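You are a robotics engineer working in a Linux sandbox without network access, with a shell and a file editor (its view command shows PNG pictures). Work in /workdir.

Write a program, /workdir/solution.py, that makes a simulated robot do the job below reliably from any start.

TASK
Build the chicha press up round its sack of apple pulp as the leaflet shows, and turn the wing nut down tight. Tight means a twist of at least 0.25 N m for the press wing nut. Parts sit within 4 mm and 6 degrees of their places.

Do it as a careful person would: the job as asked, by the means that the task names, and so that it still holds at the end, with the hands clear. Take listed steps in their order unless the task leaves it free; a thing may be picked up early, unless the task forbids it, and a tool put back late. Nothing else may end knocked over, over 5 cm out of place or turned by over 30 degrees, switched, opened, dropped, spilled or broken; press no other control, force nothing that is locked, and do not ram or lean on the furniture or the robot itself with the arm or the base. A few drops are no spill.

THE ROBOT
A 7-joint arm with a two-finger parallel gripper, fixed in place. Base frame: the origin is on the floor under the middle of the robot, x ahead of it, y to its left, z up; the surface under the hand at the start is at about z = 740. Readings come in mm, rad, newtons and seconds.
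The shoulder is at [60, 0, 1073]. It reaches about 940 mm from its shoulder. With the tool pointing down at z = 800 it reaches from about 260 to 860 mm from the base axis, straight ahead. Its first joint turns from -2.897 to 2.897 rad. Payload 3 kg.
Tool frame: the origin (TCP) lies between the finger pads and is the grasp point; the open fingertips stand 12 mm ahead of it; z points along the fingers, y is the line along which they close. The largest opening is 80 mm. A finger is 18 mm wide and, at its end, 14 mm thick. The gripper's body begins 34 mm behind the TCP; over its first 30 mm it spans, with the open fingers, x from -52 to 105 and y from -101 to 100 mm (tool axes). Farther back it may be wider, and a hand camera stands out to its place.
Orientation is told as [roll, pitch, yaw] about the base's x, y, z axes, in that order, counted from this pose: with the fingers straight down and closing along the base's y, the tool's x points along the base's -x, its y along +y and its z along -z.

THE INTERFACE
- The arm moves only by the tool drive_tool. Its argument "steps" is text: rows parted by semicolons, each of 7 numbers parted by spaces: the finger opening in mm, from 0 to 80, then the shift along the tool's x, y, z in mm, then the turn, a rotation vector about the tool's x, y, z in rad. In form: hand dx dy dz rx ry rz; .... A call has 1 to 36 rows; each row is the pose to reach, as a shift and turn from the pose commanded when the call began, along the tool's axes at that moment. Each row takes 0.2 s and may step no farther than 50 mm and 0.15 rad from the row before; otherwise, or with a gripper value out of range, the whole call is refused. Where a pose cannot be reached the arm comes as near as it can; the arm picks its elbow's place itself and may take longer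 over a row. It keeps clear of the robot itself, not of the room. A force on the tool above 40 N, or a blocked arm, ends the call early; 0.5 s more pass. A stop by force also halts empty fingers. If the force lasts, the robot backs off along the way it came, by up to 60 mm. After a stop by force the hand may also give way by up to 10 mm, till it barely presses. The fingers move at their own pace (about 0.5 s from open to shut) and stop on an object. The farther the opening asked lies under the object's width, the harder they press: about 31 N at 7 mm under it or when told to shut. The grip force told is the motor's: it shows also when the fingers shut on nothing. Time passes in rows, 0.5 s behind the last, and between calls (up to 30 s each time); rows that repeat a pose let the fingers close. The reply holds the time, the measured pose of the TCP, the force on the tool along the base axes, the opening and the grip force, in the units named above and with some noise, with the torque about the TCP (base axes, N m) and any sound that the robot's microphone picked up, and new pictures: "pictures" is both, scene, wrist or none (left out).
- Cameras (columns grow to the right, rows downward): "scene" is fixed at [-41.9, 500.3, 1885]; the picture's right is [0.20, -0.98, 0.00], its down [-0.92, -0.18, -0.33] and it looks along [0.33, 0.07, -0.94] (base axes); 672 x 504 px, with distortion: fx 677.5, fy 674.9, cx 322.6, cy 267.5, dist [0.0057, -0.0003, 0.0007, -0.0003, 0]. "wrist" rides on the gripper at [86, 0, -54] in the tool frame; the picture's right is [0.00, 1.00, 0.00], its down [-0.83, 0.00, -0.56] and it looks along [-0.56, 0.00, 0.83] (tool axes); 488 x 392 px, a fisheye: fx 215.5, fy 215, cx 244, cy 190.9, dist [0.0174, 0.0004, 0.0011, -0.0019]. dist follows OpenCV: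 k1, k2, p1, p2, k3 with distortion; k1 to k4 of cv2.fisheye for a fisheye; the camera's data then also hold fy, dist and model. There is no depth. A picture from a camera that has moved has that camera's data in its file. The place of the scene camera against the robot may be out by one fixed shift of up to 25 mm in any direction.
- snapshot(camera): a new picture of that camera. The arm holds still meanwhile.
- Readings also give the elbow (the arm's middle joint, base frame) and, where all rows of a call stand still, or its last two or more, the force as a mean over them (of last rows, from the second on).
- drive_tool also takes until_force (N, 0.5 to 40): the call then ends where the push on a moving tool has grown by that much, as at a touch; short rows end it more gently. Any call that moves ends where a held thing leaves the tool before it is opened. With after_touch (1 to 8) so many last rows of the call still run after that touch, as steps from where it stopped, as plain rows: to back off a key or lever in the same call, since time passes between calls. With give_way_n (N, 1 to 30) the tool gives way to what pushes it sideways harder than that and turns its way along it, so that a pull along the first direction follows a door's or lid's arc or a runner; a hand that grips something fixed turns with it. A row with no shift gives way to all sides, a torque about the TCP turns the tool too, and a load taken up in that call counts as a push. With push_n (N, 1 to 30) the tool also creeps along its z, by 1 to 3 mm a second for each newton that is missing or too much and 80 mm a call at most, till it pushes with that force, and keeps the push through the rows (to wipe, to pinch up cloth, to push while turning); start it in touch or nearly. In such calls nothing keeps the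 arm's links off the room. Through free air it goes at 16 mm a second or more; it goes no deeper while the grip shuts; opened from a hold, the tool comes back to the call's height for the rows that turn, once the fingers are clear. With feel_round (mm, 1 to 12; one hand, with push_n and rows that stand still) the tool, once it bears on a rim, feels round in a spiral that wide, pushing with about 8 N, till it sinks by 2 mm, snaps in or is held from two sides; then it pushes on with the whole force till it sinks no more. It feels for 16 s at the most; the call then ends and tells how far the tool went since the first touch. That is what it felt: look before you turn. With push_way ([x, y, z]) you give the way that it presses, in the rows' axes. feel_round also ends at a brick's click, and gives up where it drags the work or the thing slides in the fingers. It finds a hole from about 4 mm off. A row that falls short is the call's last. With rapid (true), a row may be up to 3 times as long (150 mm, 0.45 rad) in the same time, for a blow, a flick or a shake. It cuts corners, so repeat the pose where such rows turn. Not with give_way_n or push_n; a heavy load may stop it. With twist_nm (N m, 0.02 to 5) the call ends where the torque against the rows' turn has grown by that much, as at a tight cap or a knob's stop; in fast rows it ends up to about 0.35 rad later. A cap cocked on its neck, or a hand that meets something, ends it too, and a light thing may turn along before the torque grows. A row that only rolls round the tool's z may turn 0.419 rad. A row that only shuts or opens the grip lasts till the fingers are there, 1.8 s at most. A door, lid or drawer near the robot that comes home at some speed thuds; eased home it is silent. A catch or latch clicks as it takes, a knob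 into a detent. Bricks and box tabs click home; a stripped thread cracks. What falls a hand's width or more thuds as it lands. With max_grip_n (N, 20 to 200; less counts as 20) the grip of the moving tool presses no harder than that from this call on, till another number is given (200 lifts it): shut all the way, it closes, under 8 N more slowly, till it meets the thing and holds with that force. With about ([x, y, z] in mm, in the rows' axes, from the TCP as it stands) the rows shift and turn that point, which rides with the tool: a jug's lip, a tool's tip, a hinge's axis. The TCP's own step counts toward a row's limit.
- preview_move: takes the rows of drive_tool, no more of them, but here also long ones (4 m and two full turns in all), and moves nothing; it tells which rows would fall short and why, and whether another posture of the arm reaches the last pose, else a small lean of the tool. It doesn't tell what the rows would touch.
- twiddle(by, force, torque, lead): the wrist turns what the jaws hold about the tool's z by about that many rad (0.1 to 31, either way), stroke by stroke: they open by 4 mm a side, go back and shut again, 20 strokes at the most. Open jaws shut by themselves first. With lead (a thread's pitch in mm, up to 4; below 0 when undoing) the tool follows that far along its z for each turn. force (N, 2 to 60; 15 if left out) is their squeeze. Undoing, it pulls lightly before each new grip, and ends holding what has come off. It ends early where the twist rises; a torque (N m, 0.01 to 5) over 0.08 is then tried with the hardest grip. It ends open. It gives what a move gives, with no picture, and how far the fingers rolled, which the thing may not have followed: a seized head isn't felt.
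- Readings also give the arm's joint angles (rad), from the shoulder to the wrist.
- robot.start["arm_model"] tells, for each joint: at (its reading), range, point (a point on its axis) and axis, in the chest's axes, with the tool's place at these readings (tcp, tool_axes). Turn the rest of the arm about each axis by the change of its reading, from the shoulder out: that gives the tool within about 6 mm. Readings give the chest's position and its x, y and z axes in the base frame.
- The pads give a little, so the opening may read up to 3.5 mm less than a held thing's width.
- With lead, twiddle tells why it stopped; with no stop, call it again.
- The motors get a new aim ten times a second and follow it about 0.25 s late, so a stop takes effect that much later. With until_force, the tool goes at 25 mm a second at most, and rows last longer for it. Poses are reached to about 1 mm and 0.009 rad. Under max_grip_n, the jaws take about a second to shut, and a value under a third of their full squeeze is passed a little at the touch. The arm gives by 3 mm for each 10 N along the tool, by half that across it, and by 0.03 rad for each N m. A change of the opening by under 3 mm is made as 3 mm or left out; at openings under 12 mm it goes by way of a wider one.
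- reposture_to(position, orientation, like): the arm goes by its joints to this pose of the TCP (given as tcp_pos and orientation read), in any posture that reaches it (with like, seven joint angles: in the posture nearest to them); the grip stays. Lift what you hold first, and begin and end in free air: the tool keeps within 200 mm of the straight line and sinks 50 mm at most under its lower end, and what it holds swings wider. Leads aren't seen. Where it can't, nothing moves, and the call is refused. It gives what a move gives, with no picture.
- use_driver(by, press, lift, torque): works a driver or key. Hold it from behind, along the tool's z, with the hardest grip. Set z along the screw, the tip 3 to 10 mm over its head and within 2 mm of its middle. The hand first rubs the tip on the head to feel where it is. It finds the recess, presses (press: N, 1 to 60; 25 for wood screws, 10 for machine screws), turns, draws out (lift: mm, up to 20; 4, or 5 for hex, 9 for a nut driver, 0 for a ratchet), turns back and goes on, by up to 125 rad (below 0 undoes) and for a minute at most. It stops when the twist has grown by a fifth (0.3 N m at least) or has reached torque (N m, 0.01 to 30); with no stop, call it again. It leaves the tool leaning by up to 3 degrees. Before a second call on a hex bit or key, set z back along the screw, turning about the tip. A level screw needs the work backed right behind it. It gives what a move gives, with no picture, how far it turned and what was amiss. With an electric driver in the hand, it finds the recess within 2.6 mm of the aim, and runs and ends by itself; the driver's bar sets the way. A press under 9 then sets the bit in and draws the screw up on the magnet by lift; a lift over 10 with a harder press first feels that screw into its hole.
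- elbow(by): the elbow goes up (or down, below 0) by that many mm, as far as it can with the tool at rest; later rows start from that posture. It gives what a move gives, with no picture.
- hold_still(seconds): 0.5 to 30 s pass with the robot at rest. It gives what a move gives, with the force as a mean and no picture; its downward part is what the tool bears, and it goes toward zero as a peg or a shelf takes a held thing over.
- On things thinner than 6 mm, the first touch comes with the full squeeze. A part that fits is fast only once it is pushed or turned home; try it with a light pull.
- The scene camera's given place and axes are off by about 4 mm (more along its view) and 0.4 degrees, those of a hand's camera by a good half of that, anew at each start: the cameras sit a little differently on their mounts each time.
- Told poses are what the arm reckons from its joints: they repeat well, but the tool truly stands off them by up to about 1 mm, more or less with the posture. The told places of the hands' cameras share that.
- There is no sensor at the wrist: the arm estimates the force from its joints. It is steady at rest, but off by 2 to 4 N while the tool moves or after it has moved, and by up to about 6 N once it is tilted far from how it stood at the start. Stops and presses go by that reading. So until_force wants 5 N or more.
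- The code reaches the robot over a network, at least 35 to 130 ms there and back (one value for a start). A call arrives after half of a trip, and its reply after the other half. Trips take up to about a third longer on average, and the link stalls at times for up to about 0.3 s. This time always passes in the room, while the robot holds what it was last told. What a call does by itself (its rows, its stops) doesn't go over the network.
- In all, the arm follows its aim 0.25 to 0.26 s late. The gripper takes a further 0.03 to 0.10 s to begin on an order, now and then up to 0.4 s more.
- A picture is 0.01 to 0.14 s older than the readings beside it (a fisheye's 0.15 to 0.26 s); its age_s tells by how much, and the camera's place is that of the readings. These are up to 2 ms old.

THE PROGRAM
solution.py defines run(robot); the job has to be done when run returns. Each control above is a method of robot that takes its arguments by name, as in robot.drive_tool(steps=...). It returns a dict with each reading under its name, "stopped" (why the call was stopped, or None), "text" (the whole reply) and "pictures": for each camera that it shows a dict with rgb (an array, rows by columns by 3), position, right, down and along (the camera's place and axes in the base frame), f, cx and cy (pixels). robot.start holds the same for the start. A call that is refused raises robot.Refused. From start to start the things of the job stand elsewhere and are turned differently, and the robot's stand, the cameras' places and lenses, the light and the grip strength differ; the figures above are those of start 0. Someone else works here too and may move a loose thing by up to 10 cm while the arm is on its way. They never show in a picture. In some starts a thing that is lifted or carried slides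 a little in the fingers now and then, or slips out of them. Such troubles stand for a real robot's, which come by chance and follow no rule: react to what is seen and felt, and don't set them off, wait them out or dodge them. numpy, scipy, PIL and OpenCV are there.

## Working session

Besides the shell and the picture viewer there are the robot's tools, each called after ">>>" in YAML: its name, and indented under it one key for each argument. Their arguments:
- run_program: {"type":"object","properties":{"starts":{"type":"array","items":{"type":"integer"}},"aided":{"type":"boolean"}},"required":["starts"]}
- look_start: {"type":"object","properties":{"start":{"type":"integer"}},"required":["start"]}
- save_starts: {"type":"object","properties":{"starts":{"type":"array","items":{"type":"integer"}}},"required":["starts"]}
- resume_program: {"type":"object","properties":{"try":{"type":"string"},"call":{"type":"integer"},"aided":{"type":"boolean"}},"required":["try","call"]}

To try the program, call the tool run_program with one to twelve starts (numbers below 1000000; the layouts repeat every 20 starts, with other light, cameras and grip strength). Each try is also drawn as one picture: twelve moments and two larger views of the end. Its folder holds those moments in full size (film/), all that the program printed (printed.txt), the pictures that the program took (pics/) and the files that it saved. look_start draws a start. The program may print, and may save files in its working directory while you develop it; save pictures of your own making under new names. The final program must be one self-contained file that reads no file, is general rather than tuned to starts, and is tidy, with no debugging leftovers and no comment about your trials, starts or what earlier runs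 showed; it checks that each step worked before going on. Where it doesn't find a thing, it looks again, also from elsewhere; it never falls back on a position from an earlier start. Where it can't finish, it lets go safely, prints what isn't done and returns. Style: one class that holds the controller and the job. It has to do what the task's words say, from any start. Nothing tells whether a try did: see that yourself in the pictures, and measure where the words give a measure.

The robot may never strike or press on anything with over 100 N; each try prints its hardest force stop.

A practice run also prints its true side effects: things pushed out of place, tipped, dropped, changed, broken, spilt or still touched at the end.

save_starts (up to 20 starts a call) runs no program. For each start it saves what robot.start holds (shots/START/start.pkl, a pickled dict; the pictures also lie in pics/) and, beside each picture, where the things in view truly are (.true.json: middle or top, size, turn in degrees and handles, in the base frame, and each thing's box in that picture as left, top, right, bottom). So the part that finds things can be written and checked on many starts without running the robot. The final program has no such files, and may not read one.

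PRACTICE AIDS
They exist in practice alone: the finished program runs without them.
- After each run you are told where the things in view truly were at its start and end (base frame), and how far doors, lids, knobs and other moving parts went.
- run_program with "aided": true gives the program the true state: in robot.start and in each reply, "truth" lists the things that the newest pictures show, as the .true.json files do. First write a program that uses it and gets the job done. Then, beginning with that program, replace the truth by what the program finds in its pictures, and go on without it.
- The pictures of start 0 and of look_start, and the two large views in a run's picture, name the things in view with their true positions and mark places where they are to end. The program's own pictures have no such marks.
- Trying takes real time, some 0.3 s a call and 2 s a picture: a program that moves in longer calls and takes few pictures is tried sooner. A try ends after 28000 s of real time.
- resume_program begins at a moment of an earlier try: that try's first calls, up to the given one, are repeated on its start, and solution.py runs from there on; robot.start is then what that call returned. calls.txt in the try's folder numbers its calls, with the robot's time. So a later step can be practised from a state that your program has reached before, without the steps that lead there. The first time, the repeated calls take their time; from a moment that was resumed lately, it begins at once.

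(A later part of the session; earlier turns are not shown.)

```bash
cd /workdir && cat src/40_plan.py src/45_survey.py
```

```text
    # ------------------------------------------------------------------ planning

    def lay_out(self):
        """Where the parts go, in the leaflet's order."""
        def place(kind, angle, at, outward, way, leeway, drops=(0,)):
            facing = self.press.pose[0] @ turn(angle * Z)
            return Place(kind, [(facing, self.press.pose[1] + facing @ at)], way, leeway, facing @ outward, drops)
        pockets, halves = np.array([-2, -3, -4, 5, 4, -1, 0, 1, 2, 3]) * np.pi / 5, (-np.pi / 2, np.pi / 2)
        wings = heading(self.press.pose[1] - self.shoulder) - heading(self.press.pose[0][:, 0]) + 1.2
        return [
            *(place('stave', a + np.pi / 2, (0, -POCKET_RADIUS, POCKET_FLOOR + STAVE_LENGTH / 2), -Y,
                    [(50, 42), (3, 40), (0, 28)], 18, (0, *np.arange(7, 16, 1.2))) for a in pockets),
            place('hoop', 0, (0, 0, HOOP_SEAT), X, [(0, 25)], 11, (1, 3, 6, 8)),
            *(place('plate', a, (0, 0, SACK_TOP), Y, [(8, 60), (1, 52)], 6) for a in halves),
            *(place('block', a, (21, 0, NOTCH_FLOOR + 22.5), X, [(6, 20), (0, 15)], 3.5) for a in halves),
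            place('washer', 0, (0, 0, WASHER_TOP - 6), X, [(0, SPINDLE_TOP - WASHER_TOP + 19)], 20),
            place('nut', wings, (0, 0, THREAD_START), X, [(0, 19)], 4)]

    def reach_table(self, kind, options, poses, levelling=0.0):
        """The tool poses of these grasps on a part in these poses, with a first cost for each.

        With levelling, the hand is held more level by that angle, and the part turns as the fingers shut.
        """
        symmetry = self.grasps[kind][1]
        part_axes = np.concatenate([axes @ symmetry for axes, _ in poses])
        part_origins = np.repeat([origin for _, origin in poses], len(symmetry), 0)
        axes = part_axes @ np.array([g.pose[0] for g in options])[:, None]
        points = np.einsum('sij,gj->gsi', part_axes, [g.pose[1] for g in options]) + part_origins
        if levelling:
            slopes = np.clip(np.arcsin(0.999 * axes[..., 2, 1:2]), -levelling, levelling)
            axes = turn((slopes * unit(np.cross(Z, axes[..., 1]))).reshape(-1, 3)).reshape(axes.shape) @ axes
        tilt = np.arccos(np.clip(-axes[..., 2, 2], -1, 1))
        usable = (tilt < 1.15) & (abs(axes[..., 2, 1]) < 0.8)
        lowest = points[..., 2] + TIP * axes[..., 2, 2] - 9 * abs(axes[..., 2, 0]) - TABLE
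        body = (axes[usable][:, 2] @ corners(hand_solids(0)[6:]).T).min(1) + points[usable][:, 2] + 2 - TABLE
        lowest[usable] = np.minimum(lowest[usable], body)
        usable &= lowest > -15
        costs = np.full(tilt.shape, np.inf)
        costs[usable] = 4 * tilt[usable] ** 2 + np.max([self.posture(axes[usable], points[usable] + rise * Z).strain
                                                        for rise in (0, 80)], 0)
        return Record(axes=axes, points=points, costs=costs, lowest=lowest, options=options,
                      part_axes=part_axes, part_origins=part_origins)

    @staticmethod
    def above(pose, rise):
        """A tool pose raised, at first along the steepest way that open fingers come off a part."""
        closing = pose[0][:, 1]
        return shifted(pose, min(rise, 28) * unit(Z - closing[2] * closing) + max(rise - 28, 0) * Z)

    def tightness(self, pose, opening, cloud, ease=0.0):
        """The cost of the gaps that the hand keeps at a pose and on its way up from there."""
        cloud = cloud[((cloud - pose[1]) ** 2 @ (1, 1, 1) < 420 ** 2) & (cloud[:, 2] > pose[1][2] - 100)]
        least = np.inf
        for rises in ((0,), (12, 28, 50, 80)):
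            swept = np.vstack([cloud + pose[1] - self.above(pose, rise)[1] for rise in rises])
            least = np.minimum(least, self.room(pose, opening, swept))
            if least[0] < 0.75 - ease or least[1] < 2 - ease:
                return np.inf
        fingers, hand = least
        return 0.4 * max(0, 4 - fingers) + 3 * max(0, 0.75 - fingers) + 0.3 * (max(0, 9 - hand) + max(0, 5.5 - hand))

    def blindness(self, tool, part, pose):
        """The share of a part, in this pose, that other things hide from the hand camera."""
        points = part.shape.skin[:16, :3] @ pose[0].T + pose[1]
        camera = Record(position=compose(tool, self.lens)[1])
        return self.hidden(camera, points, [t for t in self.things if t is not part]).mean()

    def wariness(self, tool):
        """The cost of a tool pose near those at which something went wrong."""
        return 4 * sum(np.linalg.norm(at - tool[1]) < 40 and (axes * tool[0]).sum() > 2.97 for axes, at in self.mishaps)

    def best_stance(self, part, table, index, cloud, spreads, drops, limit, ease=0.0):
        """The cheapest way to have the hand at one grasp of a part: tool pose, part pose, opening and drop."""
        best, width = Record(cost=np.inf), table.options[index].width
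        for k in np.argsort(table.costs[index]):
            tool, pose = (table.axes[index, k], table.points[index, k]), (table.part_axes[k], table.part_origins[k])
            if table.costs[index, k] >= min(best.cost, limit):
                break
            if table.lowest[index, k] + max(drops) < 1.5 - ease:
                continue
            least = table.costs[index, k] + self.wariness(tool)
            least += 8 * self.blindness(shifted(tool, 25 * Z), part, shifted(pose, 25 * Z)) ** 2
            for rank, opening in enumerate(np.minimum(np.add(width, spreads), 80)):
                for drop in drops[::-1]:
                    cost = least + 0.8 * rank + 0.02 * drop ** 2
                    if cost < min(best.cost, limit):
                        cost += self.tightness(shifted(tool, drop * Z), opening, cloud, ease)
                    if cost < min(best.cost, limit):
                        best = Record(cost=cost, tool=tool, part=pose, opening=opening, drop=drop)
                    if cost == np.inf:
                        break
        return best

    def plans(self, part, places, levelling=0.0):
        """The cheapest way to take a part to each of these places in turn, where there is one."""
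        grips, spreads = self.grasps[part.kind][0], (26, 18) if levelling else (13, 7)
        pick, others = self.reach_table(part.kind, grips, [part.pose], levelling), self.cloud([part])
        everything = np.vstack([others, self.points_on(part) - Z])
        costs, starts = np.array([g.cost for g in grips]) + pick.costs.min(1), {}
        for place in places:
            indices, best, limit = np.flatnonzero(costs < place.limit), None, place.limit
            if not len(indices):
                continue
            put = self.reach_table(part.kind, [grips[k] for k in indices], place.poses)
            for bound, row, k in sorted(zip(costs[indices] + put.costs.min(1), itertools.count(), indices)):
                if bound >= limit:
                    break
                if k not in starts:
                    starts[k] = self.best_stance(part, pick, k, everything, spreads, (0,), 2 * AWKWARD)
                    costs[k] = grips[k].cost + starts[k].cost
                end = self.best_stance(part, put, row, others, place.spreads, place.drops, limit - costs[k])
                if costs[k] + end.cost < limit:
                    limit = costs[k] + end.cost
                    best = Record(part=part, place=place, grasp=grips[k], start=starts[k], end=end, cost=limit)
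            if best:
                yield best

    def stance_with_held(self, place):
        """How to have the held part at a place, as it now sits in the fingers; None where that can't be done."""
        part, grasp = self.held.part, Record(pose=inverse(self.held.pose), width=self.held.width)
        table = self.reach_table(part.kind, [grasp], place.poses)
        end = self.best_stance(part, table, 0, self.cloud(), place.spreads, place.drops, 2 * AWKWARD, 1.5)
        return end if np.isfinite(end.cost) else None

    def points_on(self, thing):
        return thing.shape.cloud @ thing.pose[0].T + thing.pose[1]

    def from_press(self, points):
        return np.linalg.norm((points - self.press.pose[1])[..., :2], axis=-1)

    def lying_on(self, part):
        """The loose parts that lie on this one or over it."""
        found = []
        for other in self.loose_parts():
            if self.middle(other)[2] > self.middle(part)[2] and np.linalg.norm(other.pose[1] - part.pose[1]) < 200:
                below = self.points_on(other)[:, None] - np.outer(np.arange(8, 60, 6), Z)
                if min(gap_to(s, (below - part.pose[1]) @ part.pose[0]).min() for s in part.shape.solids) < -1.4:
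                    found.append(other)
        return found

    def comfort(self, points, cloud):
        """How good points on the table are for taking a part there: in easy reach, clear of tall things and nooks."""
        tall = cKDTree(cloud[cloud[:, 2] > TABLE + 60, :2]).query(points[..., :2])[0]
        radius = np.linalg.norm(points[..., :2] - self.shoulder[:2], axis=-1)
        nooks = sum(np.maximum(60 - np.linalg.norm((points - nook)[..., :2], axis=-1), 0) for nook in self.nooks)
        return 0.5 * (np.minimum(tall, 190) - nooks) - 0.4 * np.maximum(abs(radius - 525) - 60, 0)

    def open_spots(self, part):
        """A few points on the table, among those seen to bear things, where a part can be taken with ease."""
        hull = cv2.convexHull(np.array(self.seen_on_table, np.float32))
        cells = self.grid(self.press.pose[1], 600, 20)
        cells = cells[[cv2.pointPolygonTest(hull, (x, y), True) > 10 for x, y, _ in cells]]
        cloud = self.cloud([part])
        room = cKDTree(cloud[:, :2]).query(cells[:, :2])[0] - part.shape.span
        merit = (2 * np.minimum(room, 40) + self.comfort(cells, cloud)
                 - 0.03 * np.linalg.norm(cells[:, :2] - part.pose[1][:2], axis=1))
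        spots = []
        while len(spots) < 3 and np.isfinite(merit).any():
            spots.append(cells[merit.argmax()])
            merit[(np.linalg.norm(cells - spots[-1], axis=1) < 110) | (room < 10)] = -np.inf
        return spots

    @staticmethod
    def on_table(part, spot, turns):
        """Poses of a part, turned in these ways, that touch the table with its middle over a spot."""
        return [(axes, np.r_[(spot - axes @ part.shape.middle)[:2], TABLE - (part.shape.cloud @ axes[2]).min()])
                for axes in turns]

    def stands(self, part):
        """Whether a part is the right way up."""
        return (part.pose[0] @ self.grasps[part.kind][1])[:, 2, 2].max() > 0.95

    def parkings(self, part, place, rests=None):
        """Ways to set a part down in the open, those first from which it is easiest to bring to its place."""
        now = abs(part.pose[0][2]).argmax()
        rests = sorted(rests or part.shape.rests, key=lambda rest: (rest[2, 2] < 0.5, abs(rest[2]).argmax() == now))
        for rest, spot in itertools.product(rests, self.open_spots(part)):
            spin = heading(spot - self.shoulder)
            if rest[2, 2] > 0.5:
                spin += heading(place.poses[0][0][:, 0]) - heading(place.poses[0][1] - self.shoulder)
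            else:
                spin -= heading(rest[:, part.shape.long_axis])
            for spins in ([spin], spin + np.arange(1, 12) * np.pi / 6):
                poses = self.on_table(part, spot, turn(np.outer(spins, Z)) @ rest)
                yield Place(part.kind, poses, [(0, 15)], 4, limit=2 * AWKWARD)

    def tippings(self, part, tilts=(20, 40, 55, 70, 90, 120, 150, 180)):
        """Ways to set a part down tilted, so that it tips over by itself; the most upright ones come first."""
        spins, spots = turn(np.outer(np.arange(8) * np.pi / 4, Z)), self.open_spots(part)[:2]
        ways = [X] if part.kind in ('hoop', 'washer') else [X, Y, -X, -Y]
        for tilt, spot in itertools.product(np.radians(tilts), spots):
            poses = self.on_table(part, spot, np.concatenate([spins @ turn(tilt * way) for way in ways]))
            yield Place(part.kind, poses, [(0, 25)], 20, spreads=(45, 25, 10), limit=2.5 * AWKWARD, tilted=True)

    def helps(self, part, pose, place):
        """Whether a part in this pose would be out of the way, fit to go to its place, or at least to be stood up."""
        if part.kind != place.kind:
            return True
        before, part.pose = part.pose, pose
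        stands = () if self.stands(part) else self.parkings(part, place, part.shape.rests[:1])
        found = any(self.plans(part, itertools.chain([place], stands)))
        part.pose = before
        return found

    def moves(self, parts, place):
        """Plans that bring one of these parts to a place, then those that bring one to where it is easier to take."""
        for part in parts:
            if part.kind == place.kind:
                yield from self.plans(part, [place])
        for levelling, part in itertools.product((0, 0.35), parts):
            for plan in self.plans(part, self.parkings(part, place), levelling):
                if self.helps(part, plan.end.part, place):
                    yield plan
        for tilts in ((20, 40, 55, 70), (90, 120, 150, 180)):
            for part, levelling in itertools.product(parts, (0, 0.35)):
                yield from self.plans(part, self.tippings(part, tilts), levelling)

    def pushes(self, part):
        """Shifts by which a part can slide, a short one and the best one each way; the most freeing come first."""
        others, centre, found = self.cloud([part]), self.middle(part), []
        least = min(6, self.clearance(part.shape, part.pose, others) - 1.5)
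        lengthwise = part.pose[0][:, part.shape.long_axis]
        for direction in turn(np.outer(heading(lengthwise) + np.arange(24) * np.pi / 12, Z)) @ X:
            shifts = np.array(list(itertools.takewhile(
                lambda shift: self.clearance(part.shape, shifted(part.pose, shift), others) > least
                and self.from_edge(centre + shift) > min(60, self.from_edge(centre)),
                np.outer(np.arange(10, 111, 10), direction))))[2:]
            if len(shifts):
                gains = 2 * self.comfort(centre + shifts, others) + 0.25 * shifts @ direction
                gains += 15 * abs(direction @ lengthwise) ** 8
                found += [(gains[k], shifts[k]) for k in {0, gains.argmax()}]
        return [shift for _, shift in sorted(found, key=lambda pair: -pair[0])]

    def shove_with(self, part, shift, cloud, angles, high, limit):
        """The push by shut fingers that are leant (two angles) and spun in this way, if it costs less than a limit."""
        body, centre, direction = self.points_on(part), self.middle(part), unit(shift)
        axes = turn(angles * (1, 1, 0)) @ turn((heading(direction) + angles[2]) * Z) @ DOWN
        bottom, backs = body[:, 2].min(), np.outer(np.arange(0, 130, 5), direction)
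        tip = centre[2] if high else bottom + np.clip(0.3 * (centre[2] - bottom), 3, 10)
        point = np.r_[centre[:2], tip + 9 * abs(axes[2, 0]) + 14.5 * abs(axes[2, 1])] - TIP * axes[:, 2]
        local = (body[::3] + backs[:, None] - point) @ axes
        gaps = np.min([gap_to(s, local).min(1) for s in hand_solids(0)[:7]], 0)
        start = axes, point - backs[np.flatnonzero(np.r_[True, gaps[1:-1] < 7])[-1] + 1]
        end = shifted(start, shift + 8 * direction)
        way = [start, end, *(self.above(start, rise) for rise in (20, 50, 80)),
               *((axes, point) for point in between(start[1], end[1], 25))]
        arm = self.posture(*map(np.array, zip(*way)))
        cost = (angles[:2] @ angles[:2] + abs(np.sin(2 * angles[2])) + 3 * high + self.wariness(start)
                + min(arm.strain.max(), 10 + max(arm.reach.max() - 700, 0) / 2))
        least = np.inf
        for pose in way:
            least = np.minimum(least, self.room(pose, 0, cloud))
            total = cost + np.maximum((3.5, 5) - least, 0) @ (3, 2)
            if total >= limit:
                return None
        return Record(cost=total, part=part, start=start, end=end, shift=shift, angles=angles, high=high)

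    def shove_for(self, part, shift):
        """Where the shut fingers start and end to push a part so far; None where there is no room for them."""
        cloud, found = self.cloud([part]), []
        cloud = cloud[np.linalg.norm((cloud - self.middle(part))[:, :2], axis=1) < 450]
        leans = [0 * X] + [tilt * turn(k * np.pi / 4 * Z) @ X for tilt in (0.25, 0.55) for k in range(8)]
        for quarter in range(4):
            best = Record(cost=40)
            for high, lean in itertools.product((0, 1), leans):
                best = self.shove_with(part, shift, cloud, lean + quarter * np.pi / 2 * Z, high, best.cost) or best
            for spread in np.geomspace(0.2, 0.03, 40 * (2 < best.cost < 40)):
                angles = best.angles + spread * self.random.normal(size=3)
                best = self.shove_with(part, shift, cloud, angles, best.high, best.cost) or best
            found.append(best)
        return min((shove for shove in found if shove.cost < 9), key=lambda shove: shove.cost, default=None)

    def plan_shove(self, part, place):
        """The push that frees a part, or else the one that gives it most room; or None."""
        first = None
        for shove in itertools.islice(filter(None, (self.shove_for(part, shift) for shift in self.pushes(part))), 6):
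            if self.helps(part, shifted(part.pose, shove.shift), place):
                return shove
            first = first or shove
        return first

    # ------------------------------------------------------------------ looking round

    def vantage(self, point, spin, height=LOOKOUT):
        """A tool pose with a point in the camera's view, at this height above the table or as low as there is room."""
        facing, cloud = turn((heading(point - self.shoulder) + spin) * Z), self.cloud()
        for level in TABLE + np.r_[np.arange(height, LOOKOUT, 25), LOOKOUT]:
            ahead = self.lens[1][0] - 0.45 * (level - self.lens[1][2] - point[2])
            pose = facing @ DOWN, np.r_[point[:2], level] + ahead * facing[:, 0]
            pose = self.within_reach(self.to_polar(pose, -spin), 300, 670)
            if min(self.room(pose, 80, cloud)) > 20:
                break
        return pose

    def visit(self, poses):
        """Views from these poses, or from as near to them as the arm gets."""
        views = []
        for pose in poses:
            with contextlib.suppress(Trouble):
                self.travel(pose, 80)
            views.append(self.look())
        return views

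    def circle(self, point, count, height=LOOKOUT):
        """Views of a point from all sides."""
        spins = np.linspace(-1.6, 3.1, count) + self.random.uniform(-0.2, 0.2)
        spins = spins if self.joints[6] > -0.8 else spins[::-1]
        return self.visit([self.vantage(point, spin, height) for spin in spins])

    def locate_press(self):
        """Finds the press, and gives the views that show it."""
        pictures = self.robot.start['pictures']
        views = [self.make_view(pictures['wrist'], self.tool), self.make_view(pictures['scene'])]
        self.balance_white(views[:1], self.tool[1])
        cells = self.grid(self.shoulder, 900, 10) + TABLE * Z
        hints = sorted((self.spot_press([view], cells) for view in views), key=lambda hint: -hint[0])
        ring = [np.r_[self.shoulder[:2], TABLE] + turn(azimuth * Z) @ X * 500 for azimuth in (0, 0.7, 1.4, -0.7, -1.4)]
        for point in [point for score, point in hints if score > 0] + ring:
            views = self.visit([self.vantage(point, 0)])
            self.balance_white(views, point)
            score, point = self.spot_press(views, self.grid(point, 400, 8) + TABLE * Z)
            if score > 0.25:
                views += self.circle(point + 80 * Z, 6)
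                self.balance_white(views, point)
                self.press = self.find_press(views, point)
                if self.press:
                    self.things.append(self.press)
                    return views
        raise Failure('the press was not found')

    def round_press(self):
        """Points just above the table, on a way round the press."""
        side = [(-120, 230), (-120, 430), (130, 430), (150, 230)]
        spots = [*side, (190, 0), *((x, -y) for x, y in side[::-1])]
        return np.c_[spots, np.full(len(spots), 30)] @ self.press.pose[0].T + self.press.pose[1]

    def tour(self, twist):
        return self.visit([self.vantage(point, twist * (-1) ** k) for k, point in enumerate(self.round_press())])

    def take_stock(self, views):
        """Finds what lies on the table, with a closer look wherever these views leave doubt."""
        self.review(views)
        for upright, kind in itertools.product((True, False), STOCK):
            rests = self.shapes[kind].rests
            self.search(kind, views, self.press.pose[1], 600, rests[:1] if upright else rests[1:])
        for thing in [t for t in self.loose_parts() if t.score < 0.6 or not self.lies_flat(t) or self.overturned(t)]:
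            if thing.doubtful and self.knows(thing):
                self.inspect(self.middle(thing))
        for point in [*self.unexplained(views), *self.random.permutation(self.round_press())[:3]]:
            if any(self.missing(kind) for kind in self.grasps):
                self.inspect(point, 170)
        self.seen_on_table += [self.middle(t)[:2] for t in self.things if t.kind != 'leaflet']

    def inspect(self, point, radius=130):
        """Takes a close look at a place, and settles what lies there."""
        def is_near(thing):
            return np.linalg.norm((self.middle(thing) - point)[:2]) < 65
        views, guesses = self.circle(point, 4, 150), []
        for thing in filter(is_near, self.loose_parts()):
            self.refit(thing, views)
            thing.score, thing.doubtful = self.rating(thing, views), False
            if thing.score < 0.65 and self.from_press(self.middle(thing)) > 100:
                guesses.append(thing)
                self.forget(thing)
        self.review(views)
        known = len(self.things)
        for _, kind in itertools.product(range(2), self.grasps):
            self.search(kind, views, point, radius, [*self.shapes[kind].rests, None], guesses, 0.48)
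        for thing in self.things[known:]:
            thing.doubtful = not is_near(thing)

    def unexplained(self, views):
        """The middles of the largest patches that have the colour of a missing part."""
        self.shade(views)
        colours = {self.shapes[kind].colour for kind in self.grasps if self.missing(kind)} - {NEUTRAL}
        found = [self.loose_colour(views, colour, self.press.pose[1], 600, (8, 20, 40), 8) for colour in colours]
        points = np.vstack([np.zeros((0, 3)), *found])
        points = points[self.from_edge(points) > -30]
        patches = []
        while len(points) and len(patches) < 4:
            members = max(cKDTree(points).query_ball_point(points, 45), key=len)
            if len(members) < 8:
                break
            patches.append(points[members].mean(0))
            points = points[np.linalg.norm(points - patches[-1], axis=1) > 90]
        return patches

    def from_edge(self, points):
        """How far points lie inside the work area."""
        return (WORK_AREA - abs((points - self.press.pose[1]) @ self.press.pose[0])[..., :2]).min(-1)

    def review(self, views):
        """Forgets the loose parts that these views show to be gone; gives where they were."""
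        gone = []
        for thing in self.loose_parts():
            near = [v for v in self.nearest_views(views, self.middle(thing), 4)
                    if np.linalg.norm(v.position - self.middle(thing)) < 450]
            if near and self.is_gone(thing, near):
                gone.append(self.middle(thing))
                self.forget(thing)
        return gone

    def is_gone(self, thing, views):
        if self.match(thing, views).amount < 0.15 * len(thing.shape.edges) or self.rating(thing, views) > 0.25:
            return False
        trial = self.thing(thing.kind, thing.pose)
        self.things, things = [t for t in self.things if t is not thing], self.things
        self.fit(trial, views, FLAT / 4, (3, 2))
        gone, self.things = self.rating(trial, views) < 0.25, things
        return gone

    def knows(self, thing):
        return any(t is thing for t in self.things)

    def forget(self, thing):
        self.things = [t for t in self.things if t is not thing]

    def loose_parts(self, kind=None):
        return [t for t in self.things if t.kind in ([kind] if kind else self.grasps)
                and not t.place and not (self.held and t is self.held.part)]

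    @staticmethod
    def overturned(thing):
        return bool(thing.shape.mirror) and thing.pose[0][2, 2] < 0

    def lies_flat(self, thing):
        heights = thing.shape.cloud @ thing.pose[0][2] + thing.pose[1][2]
        return abs(thing.pose[0][2]).max() > 0.9999 and abs(heights.min() - TABLE) < 0.5
```

```bash
cd /workdir && cat src/50_job.py
```

```text
    # ------------------------------------------------------------------ handling parts

    def track(self, part, views):
        """Refits a part that is about to be taken."""
        before = part.pose
        self.fit(part, views, FLAT if self.lies_flat(part) else FREE / 2, (5, 3, 2, 1.5))
        if self.rating(part, views[-1:]) < 0.3 or np.linalg.norm(part.pose[1] - before[1]) > 6:
            self.forget(part)
            raise Trouble(f'the {part.kind} is not where it was')

    def pick(self, plan):
        part, grip, views = plan.part, compose(inverse(plan.start.part), plan.start.tool), []
        part.pose = plan.start.part
        self.travel(self.above(plan.start.tool, 80), plan.start.opening)
        for rise in (28, 0):
            views.append(self.look())
            self.track(part, views)
            goal = self.above(compose(part.pose, grip), rise)
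            touched = self.drive([goal, goal], 5, until_force=7)
            if touched and (rise or np.linalg.norm(self.tool[1] - goal[1]) > 2.5):
                raise Trouble(f'the fingers met something on their way to the {part.kind}')
        if not touched:
            self.settle(goal)
        self.grip(part, inverse(plan.grasp.pose), plan.grasp.width)
        aside = self.way_out(goal)
        self.carry([shifted(self.above(goal, rise), aside) for rise in ((4, 28, 50) if aside.any() else (28, 50))], 14)
        self.check_hold()

    def way_out(self, pose):
        """The shift that draws the held part out from under whatever is over it."""
        cloud = self.cloud()

        def gap(shift):
            return min(self.free_gap(shifted(self.above(pose, rise), shift), cloud) for rise in range(4, 80, 8))
        if gap(0 * X) > -1.5:
            return 0 * X
        shifts = [0 * X] + [length * turn(k * np.pi / 4 * Z) @ X for length in (15, 30, 45) for k in range(8)]
        return max(shifts, key=lambda shift: min(gap(shift), 3) - 0.03 * np.linalg.norm(shift))

    def grip(self, part, pose, width):
        """Shuts the fingers on a part that has this pose in the tool's frame."""
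        before = self.asked
        self.set_opening(0)
        if not -5 < self.opening - width < 4:
            self.set_opening(before)
            raise Trouble(f'the fingers did not close on the {part.kind}')
        self.held = Record(part=part, pose=pose, width=width)

    def let_go(self, opening, rise=50):
        self.held = None
        self.set_opening(opening)
        self.drive([self.above(self.tool, 28), self.above(self.tool, rise)], 14)

    def carry(self, poses, pace, **limits):
        if self.drive(poses, pace, **limits):
            raise Trouble(f'the {self.held.part.kind} did not get through ({self.reply["stopped"]})')

    def still_holds(self):
        return self.opening > self.held.width - 6

    def check_hold(self):
        """Finds how the held part sits in the fingers."""
        if not self.still_holds():
            raise Trouble(f'the {self.held.part.kind} slipped out of the fingers')
        part, views = self.held.part, [self.look()]
        starts, tries = [part.pose, part.pose, *self.swung_poses(part, views)], []
        for k, pose in enumerate(starts):
            part.pose = pose
            self.fit(part, views, IN_HAND, (14, 10, 7, 5, 3, 2, 1.5) if k == 1 else (4, 3, 2, 1.5), self.tool)
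            match = self.match(part, views)
            edges = match.edges - (0, 0.05, 0.17)[min(k, 2)] * max(1, np.sqrt(20 / (match.amount + 1)))
            tries.append((edges + 0.2 * match.colour, -k, edges, part.pose))
        edges, part.pose = max(tries)[2:]
        if edges < 0.33:
            self.hunt(part, views, IN_HAND * (2, 1, 2, 1, 3, 1), self.tool)
        self.held.pose = compose(inverse(self.tool), part.pose)

    def swung_poses(self, part, views):
        """The likeliest poses of a held part that has slid down and swung round between the pads."""
        (_, closing, along), pads = self.tool[0].T, self.tool[1] + 6 * self.tool[0][:, 2]
        down = unit(closing[2] * closing - Z + 0.01 * along)
        poses = [compose((turn(angle * closing), pads), shifted(part.pose, slide * down - pads))
                 for angle in np.linspace(-1.3, 1.3, 53) for slide in (0, 3, 6, 9)]
        scores = self.rate_poses(part.kind, *map(np.array, zip(*poses)), views, 150)
        return [poses[k] for k in np.argsort(-scores)[:4]]

    def tool_for(self, place, end, offset, rise, aside=0):
        """The tool's pose that has the held part so far out from its place, and so far above it."""
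        return compose(shifted(end.part, offset * np.array(place.outward) + rise * Z + aside), inverse(self.held.pose))

    def insert(self, place, end):
        """Brings the held part down into a place, feeling round for the way in where it sticks."""
        part, way = self.held.part, np.array(place.way)
        loose = self.cloud([thing for thing in self.things if thing.place or thing is self.press])
        while way[0, 1] < 125 and len(way) > 2 and self.free_gap(self.tool_for(place, end, *way[0]), loose) < 12:
            way[:-1, 1] += 20
        self.travel(self.tool_for(place, end, *way[0]))
        self.check_hold()
        if len(way) > 1:
            self.carry([self.tool_for(place, end, *step) for step in (*way, way[-1])], 5, until_force=8)
            self.check_hold()
        offset, start = way[-1]
        for aside in [0, *(turn(k * 2.4 * Z) @ place.outward * (1.2 + 0.25 * k) for k in range(8))]:
            self.settle(self.tool_for(place, end, offset, start, aside))
            self.drive([self.tool_for(place, end, offset, end.drop or -4, aside)] * 2, 2.5, until_force=7)
            rise = part.pose[1][2] - end.part[1][2]
            if rise < place.leeway:
                return
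            start = rise + 3
            self.carry([shifted(self.tool, 3 * Z)], 5)
            self.check_hold()
        raise Trouble(f'the {part.kind} sticks {rise:.0f} mm above its place')

    def put(self, place):
        """Puts the held part in a place; tells whether its hold allowed that."""
        end = self.stance_with_held(place)
        if end is None:
            return False
        part = self.held.part
        self.insert(place, end)
        if place is self.places[-1]:
            self.turn_nut()
        else:
            part.pose = end.part
        self.let_go(end.opening)
        if place.tilted:
            self.find_again(part)
        return True

    def find_again(self, part, shift=0):
        """Takes the hand off a part that has been set moving, and sees how it has come to rest."""
        self.back_off()
        self.forget(part)
        self.inspect(self.middle(part) + shift, 150)

    def set_aside(self, place):
        """Sets the held part down in the open."""
        part = self.held.part
        if not any(map(self.put, itertools.chain(self.parkings(part, place), self.tippings(part)))):
            raise Trouble(f'there is no way to set the {part.kind} down')

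    def shove(self, plan):
        """Pushes a part that the fingers can't get round out into the open."""
        self.nooks.append(self.middle(plan.part))
        self.travel(self.above(plan.start, 80), 0)
        self.track(plan.part, [self.look()])
        if self.drive([self.above(plan.start, 28), plan.start], 5, until_force=7):
            raise Trouble(f'the fingers met something beside the {plan.part.kind}')
        if self.drive([plan.end], 5, until_force=10):
            self.mishaps.append(plan.start)
        self.drive([shifted(self.tool, -6 * unit(plan.shift))], 5)
        self.find_again(plan.part, plan.shift)

    def back_off(self):
        rise = np.clip(TABLE + LOOKOUT - self.tool[1][2], 28, 110)
        self.drive([self.above(self.tool, 28), self.above(self.tool, rise)], 14)

    # ------------------------------------------------------------------ checking seats

    def seat_of(self, part, place):
        """The pose in which a part would sit in a place, turned most like it is now."""
        axes, origin = place.poses[0]
        options = axes @ self.grasps[part.kind][1]
        axes = options[(options * part.pose[0]).sum((1, 2)).argmax()]
        if part.kind in ('hoop', 'washer', 'nut'):
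            axes = turn((heading(part.pose[0][:, 0]) - heading(axes[:, 0])) * Z) @ axes
        return axes, origin

    def misfit(self, part, place):
        """How far a part is from its seat in a place, as a share of the 4 mm and 6 degrees that are allowed."""
        axes, origin = self.seat_of(part, place)
        play = PLAY.get(part.kind, 1)
        error = (self.middle(part) - axes @ part.shape.middle - origin) / (play, play, 1.25)
        return max(np.linalg.norm(error) / 4, angle_between(part.pose[0], axes) / np.radians(6))

    def shows(self, part, views):
        return self.exposure(part, views) > 0.17

    def seems_seated(self, part, views, tolerance):
        seat = part.pose
        self.fit(part, views, FREE / 2, (5, 3, 2, 1.5))
        seated = self.match(part, views).edges > 0.33 and self.misfit(part, part.place) < tolerance
        part.pose = seat
        return seated

    def is_pinned(self, part):
        """Whether a part is hidden, and kept in its place, by one that came later."""
        cover = dict(stave='hoop', plate='washer').get(part.kind)
        return any(other.kind == cover and self.from_press(other.pose[1]) < 25 for other in self.things)

    def placed_parts(self, views):
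        """The parts on the press that these views can tell about."""
        return [part for part in self.things if part.place and not self.is_pinned(part) and self.shows(part, views)]

    def unseated(self, views, tolerance):
        return [part for part in self.placed_parts(views) if not self.seems_seated(part, views, tolerance)]

    def press_views(self):
        return self.circle(self.press.pose[1] + SACK_TOP * Z, 5, 255)

    def examine(self, places, views):
        """Looks on the press for the parts that are missing, first in these places."""
        guesses = [self.thing(place.kind, place.poses[0]) for place in places if self.missing(place.kind)]
        for part in guesses:
            part.score = self.hunt(part, views, FREE)
            if part.score > 0.33 and self.place_of(part) and self.is_real(part, views):
                self.things.append(part)
        for _, kind in itertools.product(range(2), self.grasps):
            self.search(kind, views, self.press.pose[1], 140, [None], guesses)
        for part in filter(self.place_of, self.loose_parts()):
            part.place = self.place_of(part)
            part.pose = self.seat_of(part, part.place)

    def place_of(self, part):
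        """The open place in which a part sits, if any."""
        places = [place for place in self.open_places() if place.kind == part.kind]
        return next((place for place in places if self.misfit(part, place) < 0.8), None)

    def survey_press(self):
        """Settles by close views which parts sit in their places, centres them, and finds what else lies there."""
        views = self.press_views()
        for part in self.loose_parts():
            if self.from_press(self.middle(part)) < 100:
                self.forget(part)
        self.examine(self.open_places()[:1], views)
        for part in self.unseated(views, 0.8):
            self.forget(part)
            self.examine([part.place], views)
        for beyond in (1, 2, 3):
            if self.strays() or not sum(self.centre(part, views, beyond) for part in self.placed_parts(views)):
                break
            views = self.press_views()

    def check_seats(self, newest):
        """Makes sure that the newest part, and those of its kind before it, sit where they were put."""
        views, count = [self.look()], len(self.open_places())
        shown = [part for part in self.placed_parts(views) if part.kind == newest.kind]
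        if (newest.kind in PLAY or not any(part is newest for part in shown)
                or not all(self.seems_seated(part, views, 0.65) for part in shown)):
            self.survey_press()
        if len(self.open_places()) > count:
            raise Trouble(f'a {self.open_places()[0].kind} does not sit in its place')

    def centre(self, part, views, beyond):
        """Moves a part to the middle of the play that its place leaves it; tells whether that was needed."""
        if part.kind not in PLAY:
            return False
        seat, middle = part.pose, self.middle(part)
        self.fit(part, views, FLAT / 3, (7, 5, 3, 2, 1.5))
        error = self.middle(part) - middle
        needed = np.linalg.norm(error) > 2.1 or angle_between(part.pose[0], seat[0]) > 0.06
        with contextlib.suppress(Trouble):
            if needed and part.kind == 'hoop':
                self.nudge_hoop(part, unit(error), np.linalg.norm(error) + beyond)
            elif needed:
                self.shift_home(part)
        part.pose = seat
        return needed

    def nudge_hoop(self, hoop, out, distance):
        """Pushes the hoop's wall inward with the back of a finger."""
        point, cloud = hoop.pose[1] + (77.5 + 14.5 + 40) * out + (5 + TIP) * Z, self.cloud()
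        starts = [(turn((heading(out) + side) * Z) @ DOWN, point + 8 * out) for side in (-np.pi / 2, np.pi / 2)]
        costs = [self.posture(*start).strain + self.tightness(start, 80, cloud) for start in starts]
        if np.isfinite(min(costs)):
            start = starts[np.argmin(costs)]
            self.travel(self.above(start, 40), 80)
            if not self.drive([start, start], 5, until_force=7):
                self.drive([(start[0], point - distance * out)] * 2, 2, until_force=12)
            self.drive([start, self.above(start, 40)], 10)

    def shift_home(self, part):
        """Grips a part that sits a little off its place, and moves it there."""
        plan = next(self.plans(part, [part.place]), None)
        if plan is None:
            return
        start, part.pose = plan.start.tool, plan.start.part
        home = compose(self.seat_of(part, part.place), plan.grasp.pose)
        self.travel(self.above(start, 50), plan.start.opening)
        try:
            if not self.drive([self.above(start, 28), start, start], 5, until_force=7):
                self.settle(start)
                self.grip(part, inverse(plan.grasp.pose), plan.grasp.width)
                self.drive([shifted(start, 1.5 * Z), shifted(home, 1.5 * Z), home, home], 2, until_force=10)
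        finally:
            self.let_go(plan.start.opening)

    # ------------------------------------------------------------------ the wing nut

    def spin_round(self, angle, step, **limits):
        """Turns the tool clockwise round the spindle, so far in each row; tells whether it was stopped."""
        axes, arm = self.tool[0], (self.tool[1] - self.press.pose[1]) * (1, 1, 0)
        angles = np.linspace(0, angle, int(np.ceil(abs(angle) / step)) + 1)[1:37]
        return self.send([np.r_[(turn(-a * Z) @ arm - arm) @ axes, -a * axes[2]] for a in angles], **limits)

    def turn_nut(self):
        """Turns the held nut, with a light push, as far as the wrist goes; tells whether it met resistance."""
        return self.spin_round(max(self.roll_range[1] - 1.05 - self.joints[6], 0.5), 0.12, push_n=6, twist_nm=0.3)

    def find_wings(self, nut):
        """Finds how the nut is turned and how high it sits; tells by how much that turn is not the expected one."""
        views, expected = [self.look()], heading(nut.pose[0][:, 0])
        origin = np.r_[self.press.pose[1][:2], nut.pose[1][2]]
        tries = []
        for angle in expected + np.linspace(-np.pi / 2, np.pi / 2, 49):
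            nut.pose = turn(angle * Z), origin
            tries.append((self.rating(nut, views), angle))
        nut.pose = turn(max(tries)[1] * Z), origin
        self.fit(nut, views, np.array([0, 0, 2, 0, 0, 0.2]))
        if self.match(nut, views).edges < 0.3:
            raise Trouble('the wing nut does not show on the spindle')
        return abs(wrap(heading(nut.pose[0][:, 0]) - expected))

    def straddle(self, nut, opening, lead):
        """Lowers the fingers on both sides of the hub, turned so far toward the wings, with the wrist wound back."""
        azimuth = heading(nut.pose[1] - self.shoulder)
        pose = turn((azimuth + (heading(nut.pose[0][:, 0]) - lead - azimuth) % np.pi) * Z) @ DOWN, nut.pose[1] + 18 * Z
        self.travel(shifted(pose, 30 * Z), opening)
        if self.drive([pose, pose], 6, until_force=7):
            raise Trouble('the fingers met the wings of the nut')
        self.settle(pose)

    def run_down(self, nut):
        """Gives the nut a stroke by its hub, which slips in the fingers before it can be overdone."""
        self.straddle(nut, 50, 0)
        self.grip(nut, compose(inverse(self.tool), nut.pose), 36)
        resisted = self.turn_nut()
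        self.let_go(50, 36)
        return resisted

    def push_wings(self, nut):
        """Pushes the wings round with open fingers, in small steps; tells whether the nut took the full twist."""
        self.straddle(nut, 70, 0.95)
        idle, twists = self.reply['wrist_torque'][2], [0.0, 0.0]
        while min(twists[-2:]) < TWIST and len(twists) < 40 and self.joints[6] < self.roll_range[1] - 0.5:
            self.spin_round(0.04, 0.02)
            twists.append(self.reply['wrist_torque'][2] - idle)
        self.spin_round(-0.15, 0.04)
        self.let_go(70, 36)
        return min(twists[-2:]) >= TWIST

    def tighten(self, nut):
        """Runs the nut down till its strokes stall on the washer, and then turns it tight."""
        stalls, resisted = 0, False
        for _ in range(40):
            try:
                stalls = stalls + 1 if self.find_wings(nut) > 0.3 or resisted else 0
                if stalls and nut.pose[1][2] < TABLE + WASHER_TOP + min(3 + 1.5 * stalls, 7.5):
                    if self.push_wings(nut):
                        return
                    self.find_wings(nut)
                resisted = self.run_down(nut)
            except Trouble as trouble:
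                print(f'Trying again: {trouble}.')
                self.let_go(max(self.asked, 50))
                self.travel(self.vantage(nut.pose[1], self.random.uniform(-1, 2.5), 270))
        raise Failure('the wing nut does not get tight')

    # ------------------------------------------------------------------ the job

    def open_places(self):
        return [place for place in self.places if not any(thing.place is place for thing in self.things)]

    def look_for(self, kind):
        """Searches table and press for what is missing of a kind: once, or from ever new sides if there is no other."""
        for _ in range(1 if self.loose_parts(kind) else 4):
            if self.missing(kind):
                self.take_stock(self.tour(self.random.uniform(-1.5, 1.5)))
            if self.missing(kind):
                self.survey_press()
        if self.missing(kind) and not self.loose_parts(kind):
            raise Failure(f'a {kind} is nowhere to be found')

    def strays(self):
        """The loose parts that lie on the press and in the way."""
        return [part for part in self.loose_parts() if (self.from_press(self.points_on(part)) < 78).any()]

    def candidates(self, place):
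        """The parts to move next: those in the way on the press, else those of the place's kind."""
        def rank(part):
            return not self.stands(part), self.from_press(self.middle(part))
        parts = sorted(self.loose_parts(place.kind), key=rank)
        return self.strays() or [part for part in parts if not self.lying_on(part)] or [
            other for part in parts for other in self.lying_on(part)]

    def neighbours(self, parts):
        """The other loose parts near these, the nearest first."""
        def distance(other):
            return min(np.linalg.norm(self.middle(other) - self.middle(part)) for part in parts)
        return sorted((other for other in self.loose_parts() if 0 < distance(other) < 170), key=distance)

    def attempt(self, place):
        """Brings a part to a place, or at least to where it is easier to take."""
        self.rest_arm()
        self.look_for(place.kind)
        if place not in self.open_places()[:1]:
            return
        parts = self.candidates(place)
        plan = next(self.moves(parts, place), None)
        if plan is None:
            shove = next(filter(None, (self.plan_shove(part, place) for part in parts)), None)
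            if shove:
                return self.shove(shove)
            plan = next(self.moves(self.neighbours(parts), place), None)
        if plan is None:
            raise Trouble(f'the {parts[0].kind} can be neither taken nor pushed free')
        self.pick(plan)
        if not self.put(plan.place):
            self.set_aside(place)
        elif plan.place is place:
            plan.part.place = place
            self.check_seats(plan.part)

    def recover(self, place):
        """After a mishap, gets the hand free and empty, and takes stock again."""
        point = np.r_[self.tool[1][:2], TABLE + 30]
        self.mishaps.append(self.tool)
        if self.held and not self.still_holds():
            self.forget(self.held.part)
            self.held = None
        self.back_off()
        if self.held:
            self.set_aside(place)
        self.rest_arm()
        if self.from_press(point) < 170:
            self.survey_press()
        self.inspect(point, 220)

    def rest_arm(self):
        """Brings the elbow back up, high above the table, where it has drifted aside."""
        if abs((self.reply['elbow'] - self.shoulder) @ turn(self.posture(*self.tool).joints[0] * Z) @ Y) > 60:
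            self.travel(self.vantage(self.tool[1], np.clip(self.to_polar(self.tool, self.joints[6])[5], -1.5, 3)))
            self.straighten()

    def assemble(self):
        """Fills the places in their order, whatever comes in between, till the nut is on its thread; gives the nut."""
        upset = False
        while self.places[-1] in self.open_places():
            place = self.open_places()[0]
            if place.tries == 25:
                raise Failure(f'a {place.kind} could not be put in its place')
            place.limit = AWKWARD + (0 if place.kind == 'nut' else 2 * place.tries)
            place.tries += 1
            try:
                (self.recover if upset else self.attempt)(place)
                upset = False
            except (Trouble, self.robot.Refused) as trouble:
                print(f'Trying again: {trouble}.')
                upset = True
        return next(part for part in self.things if part.place is self.places[-1])

    def withdraw(self):
        """Sets down what is still held, and takes the hand clear."""
        if self.held and self.still_holds():
            with contextlib.suppress(Trouble):
                self.back_off()
                self.set_aside(self.open_places()[0])
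        if self.held:
            self.drive([shifted(self.tool, (TABLE - self.tool[1][2]) * Z)], 5, until_force=7)
            self.let_go(self.opening + 10)
        if self.tool[1][2] < TABLE + LOOKOUT - 5:
            self.back_off()

    def build(self):
        try:
            views = self.locate_press() + self.tour(0.5)
            self.calibrate(views)
            self.take_stock(views)
            self.places = self.lay_out()
            self.tighten(self.assemble())
        except (Failure, Trouble, self.robot.Refused) as trouble:
            left = ', '.join(place.kind for place in self.open_places()) if self.places else 'all'
            print(f'Giving up: {trouble}.\nNot done: the wing nut is not tight. Parts not in place: {left or "none"}.')
        else:
            amiss = {thing.kind for thing in self.open_places() + self.unseated(self.press_views(), 1)} - {'nut'}
            verdict = f'Not in place: {", ".join(amiss)}' if amiss else 'All parts are in place'
            print(f'The wing nut is tight. {verdict}.')
        self.withdraw()


def run(robot):
    PressBuilder(robot).build()
```

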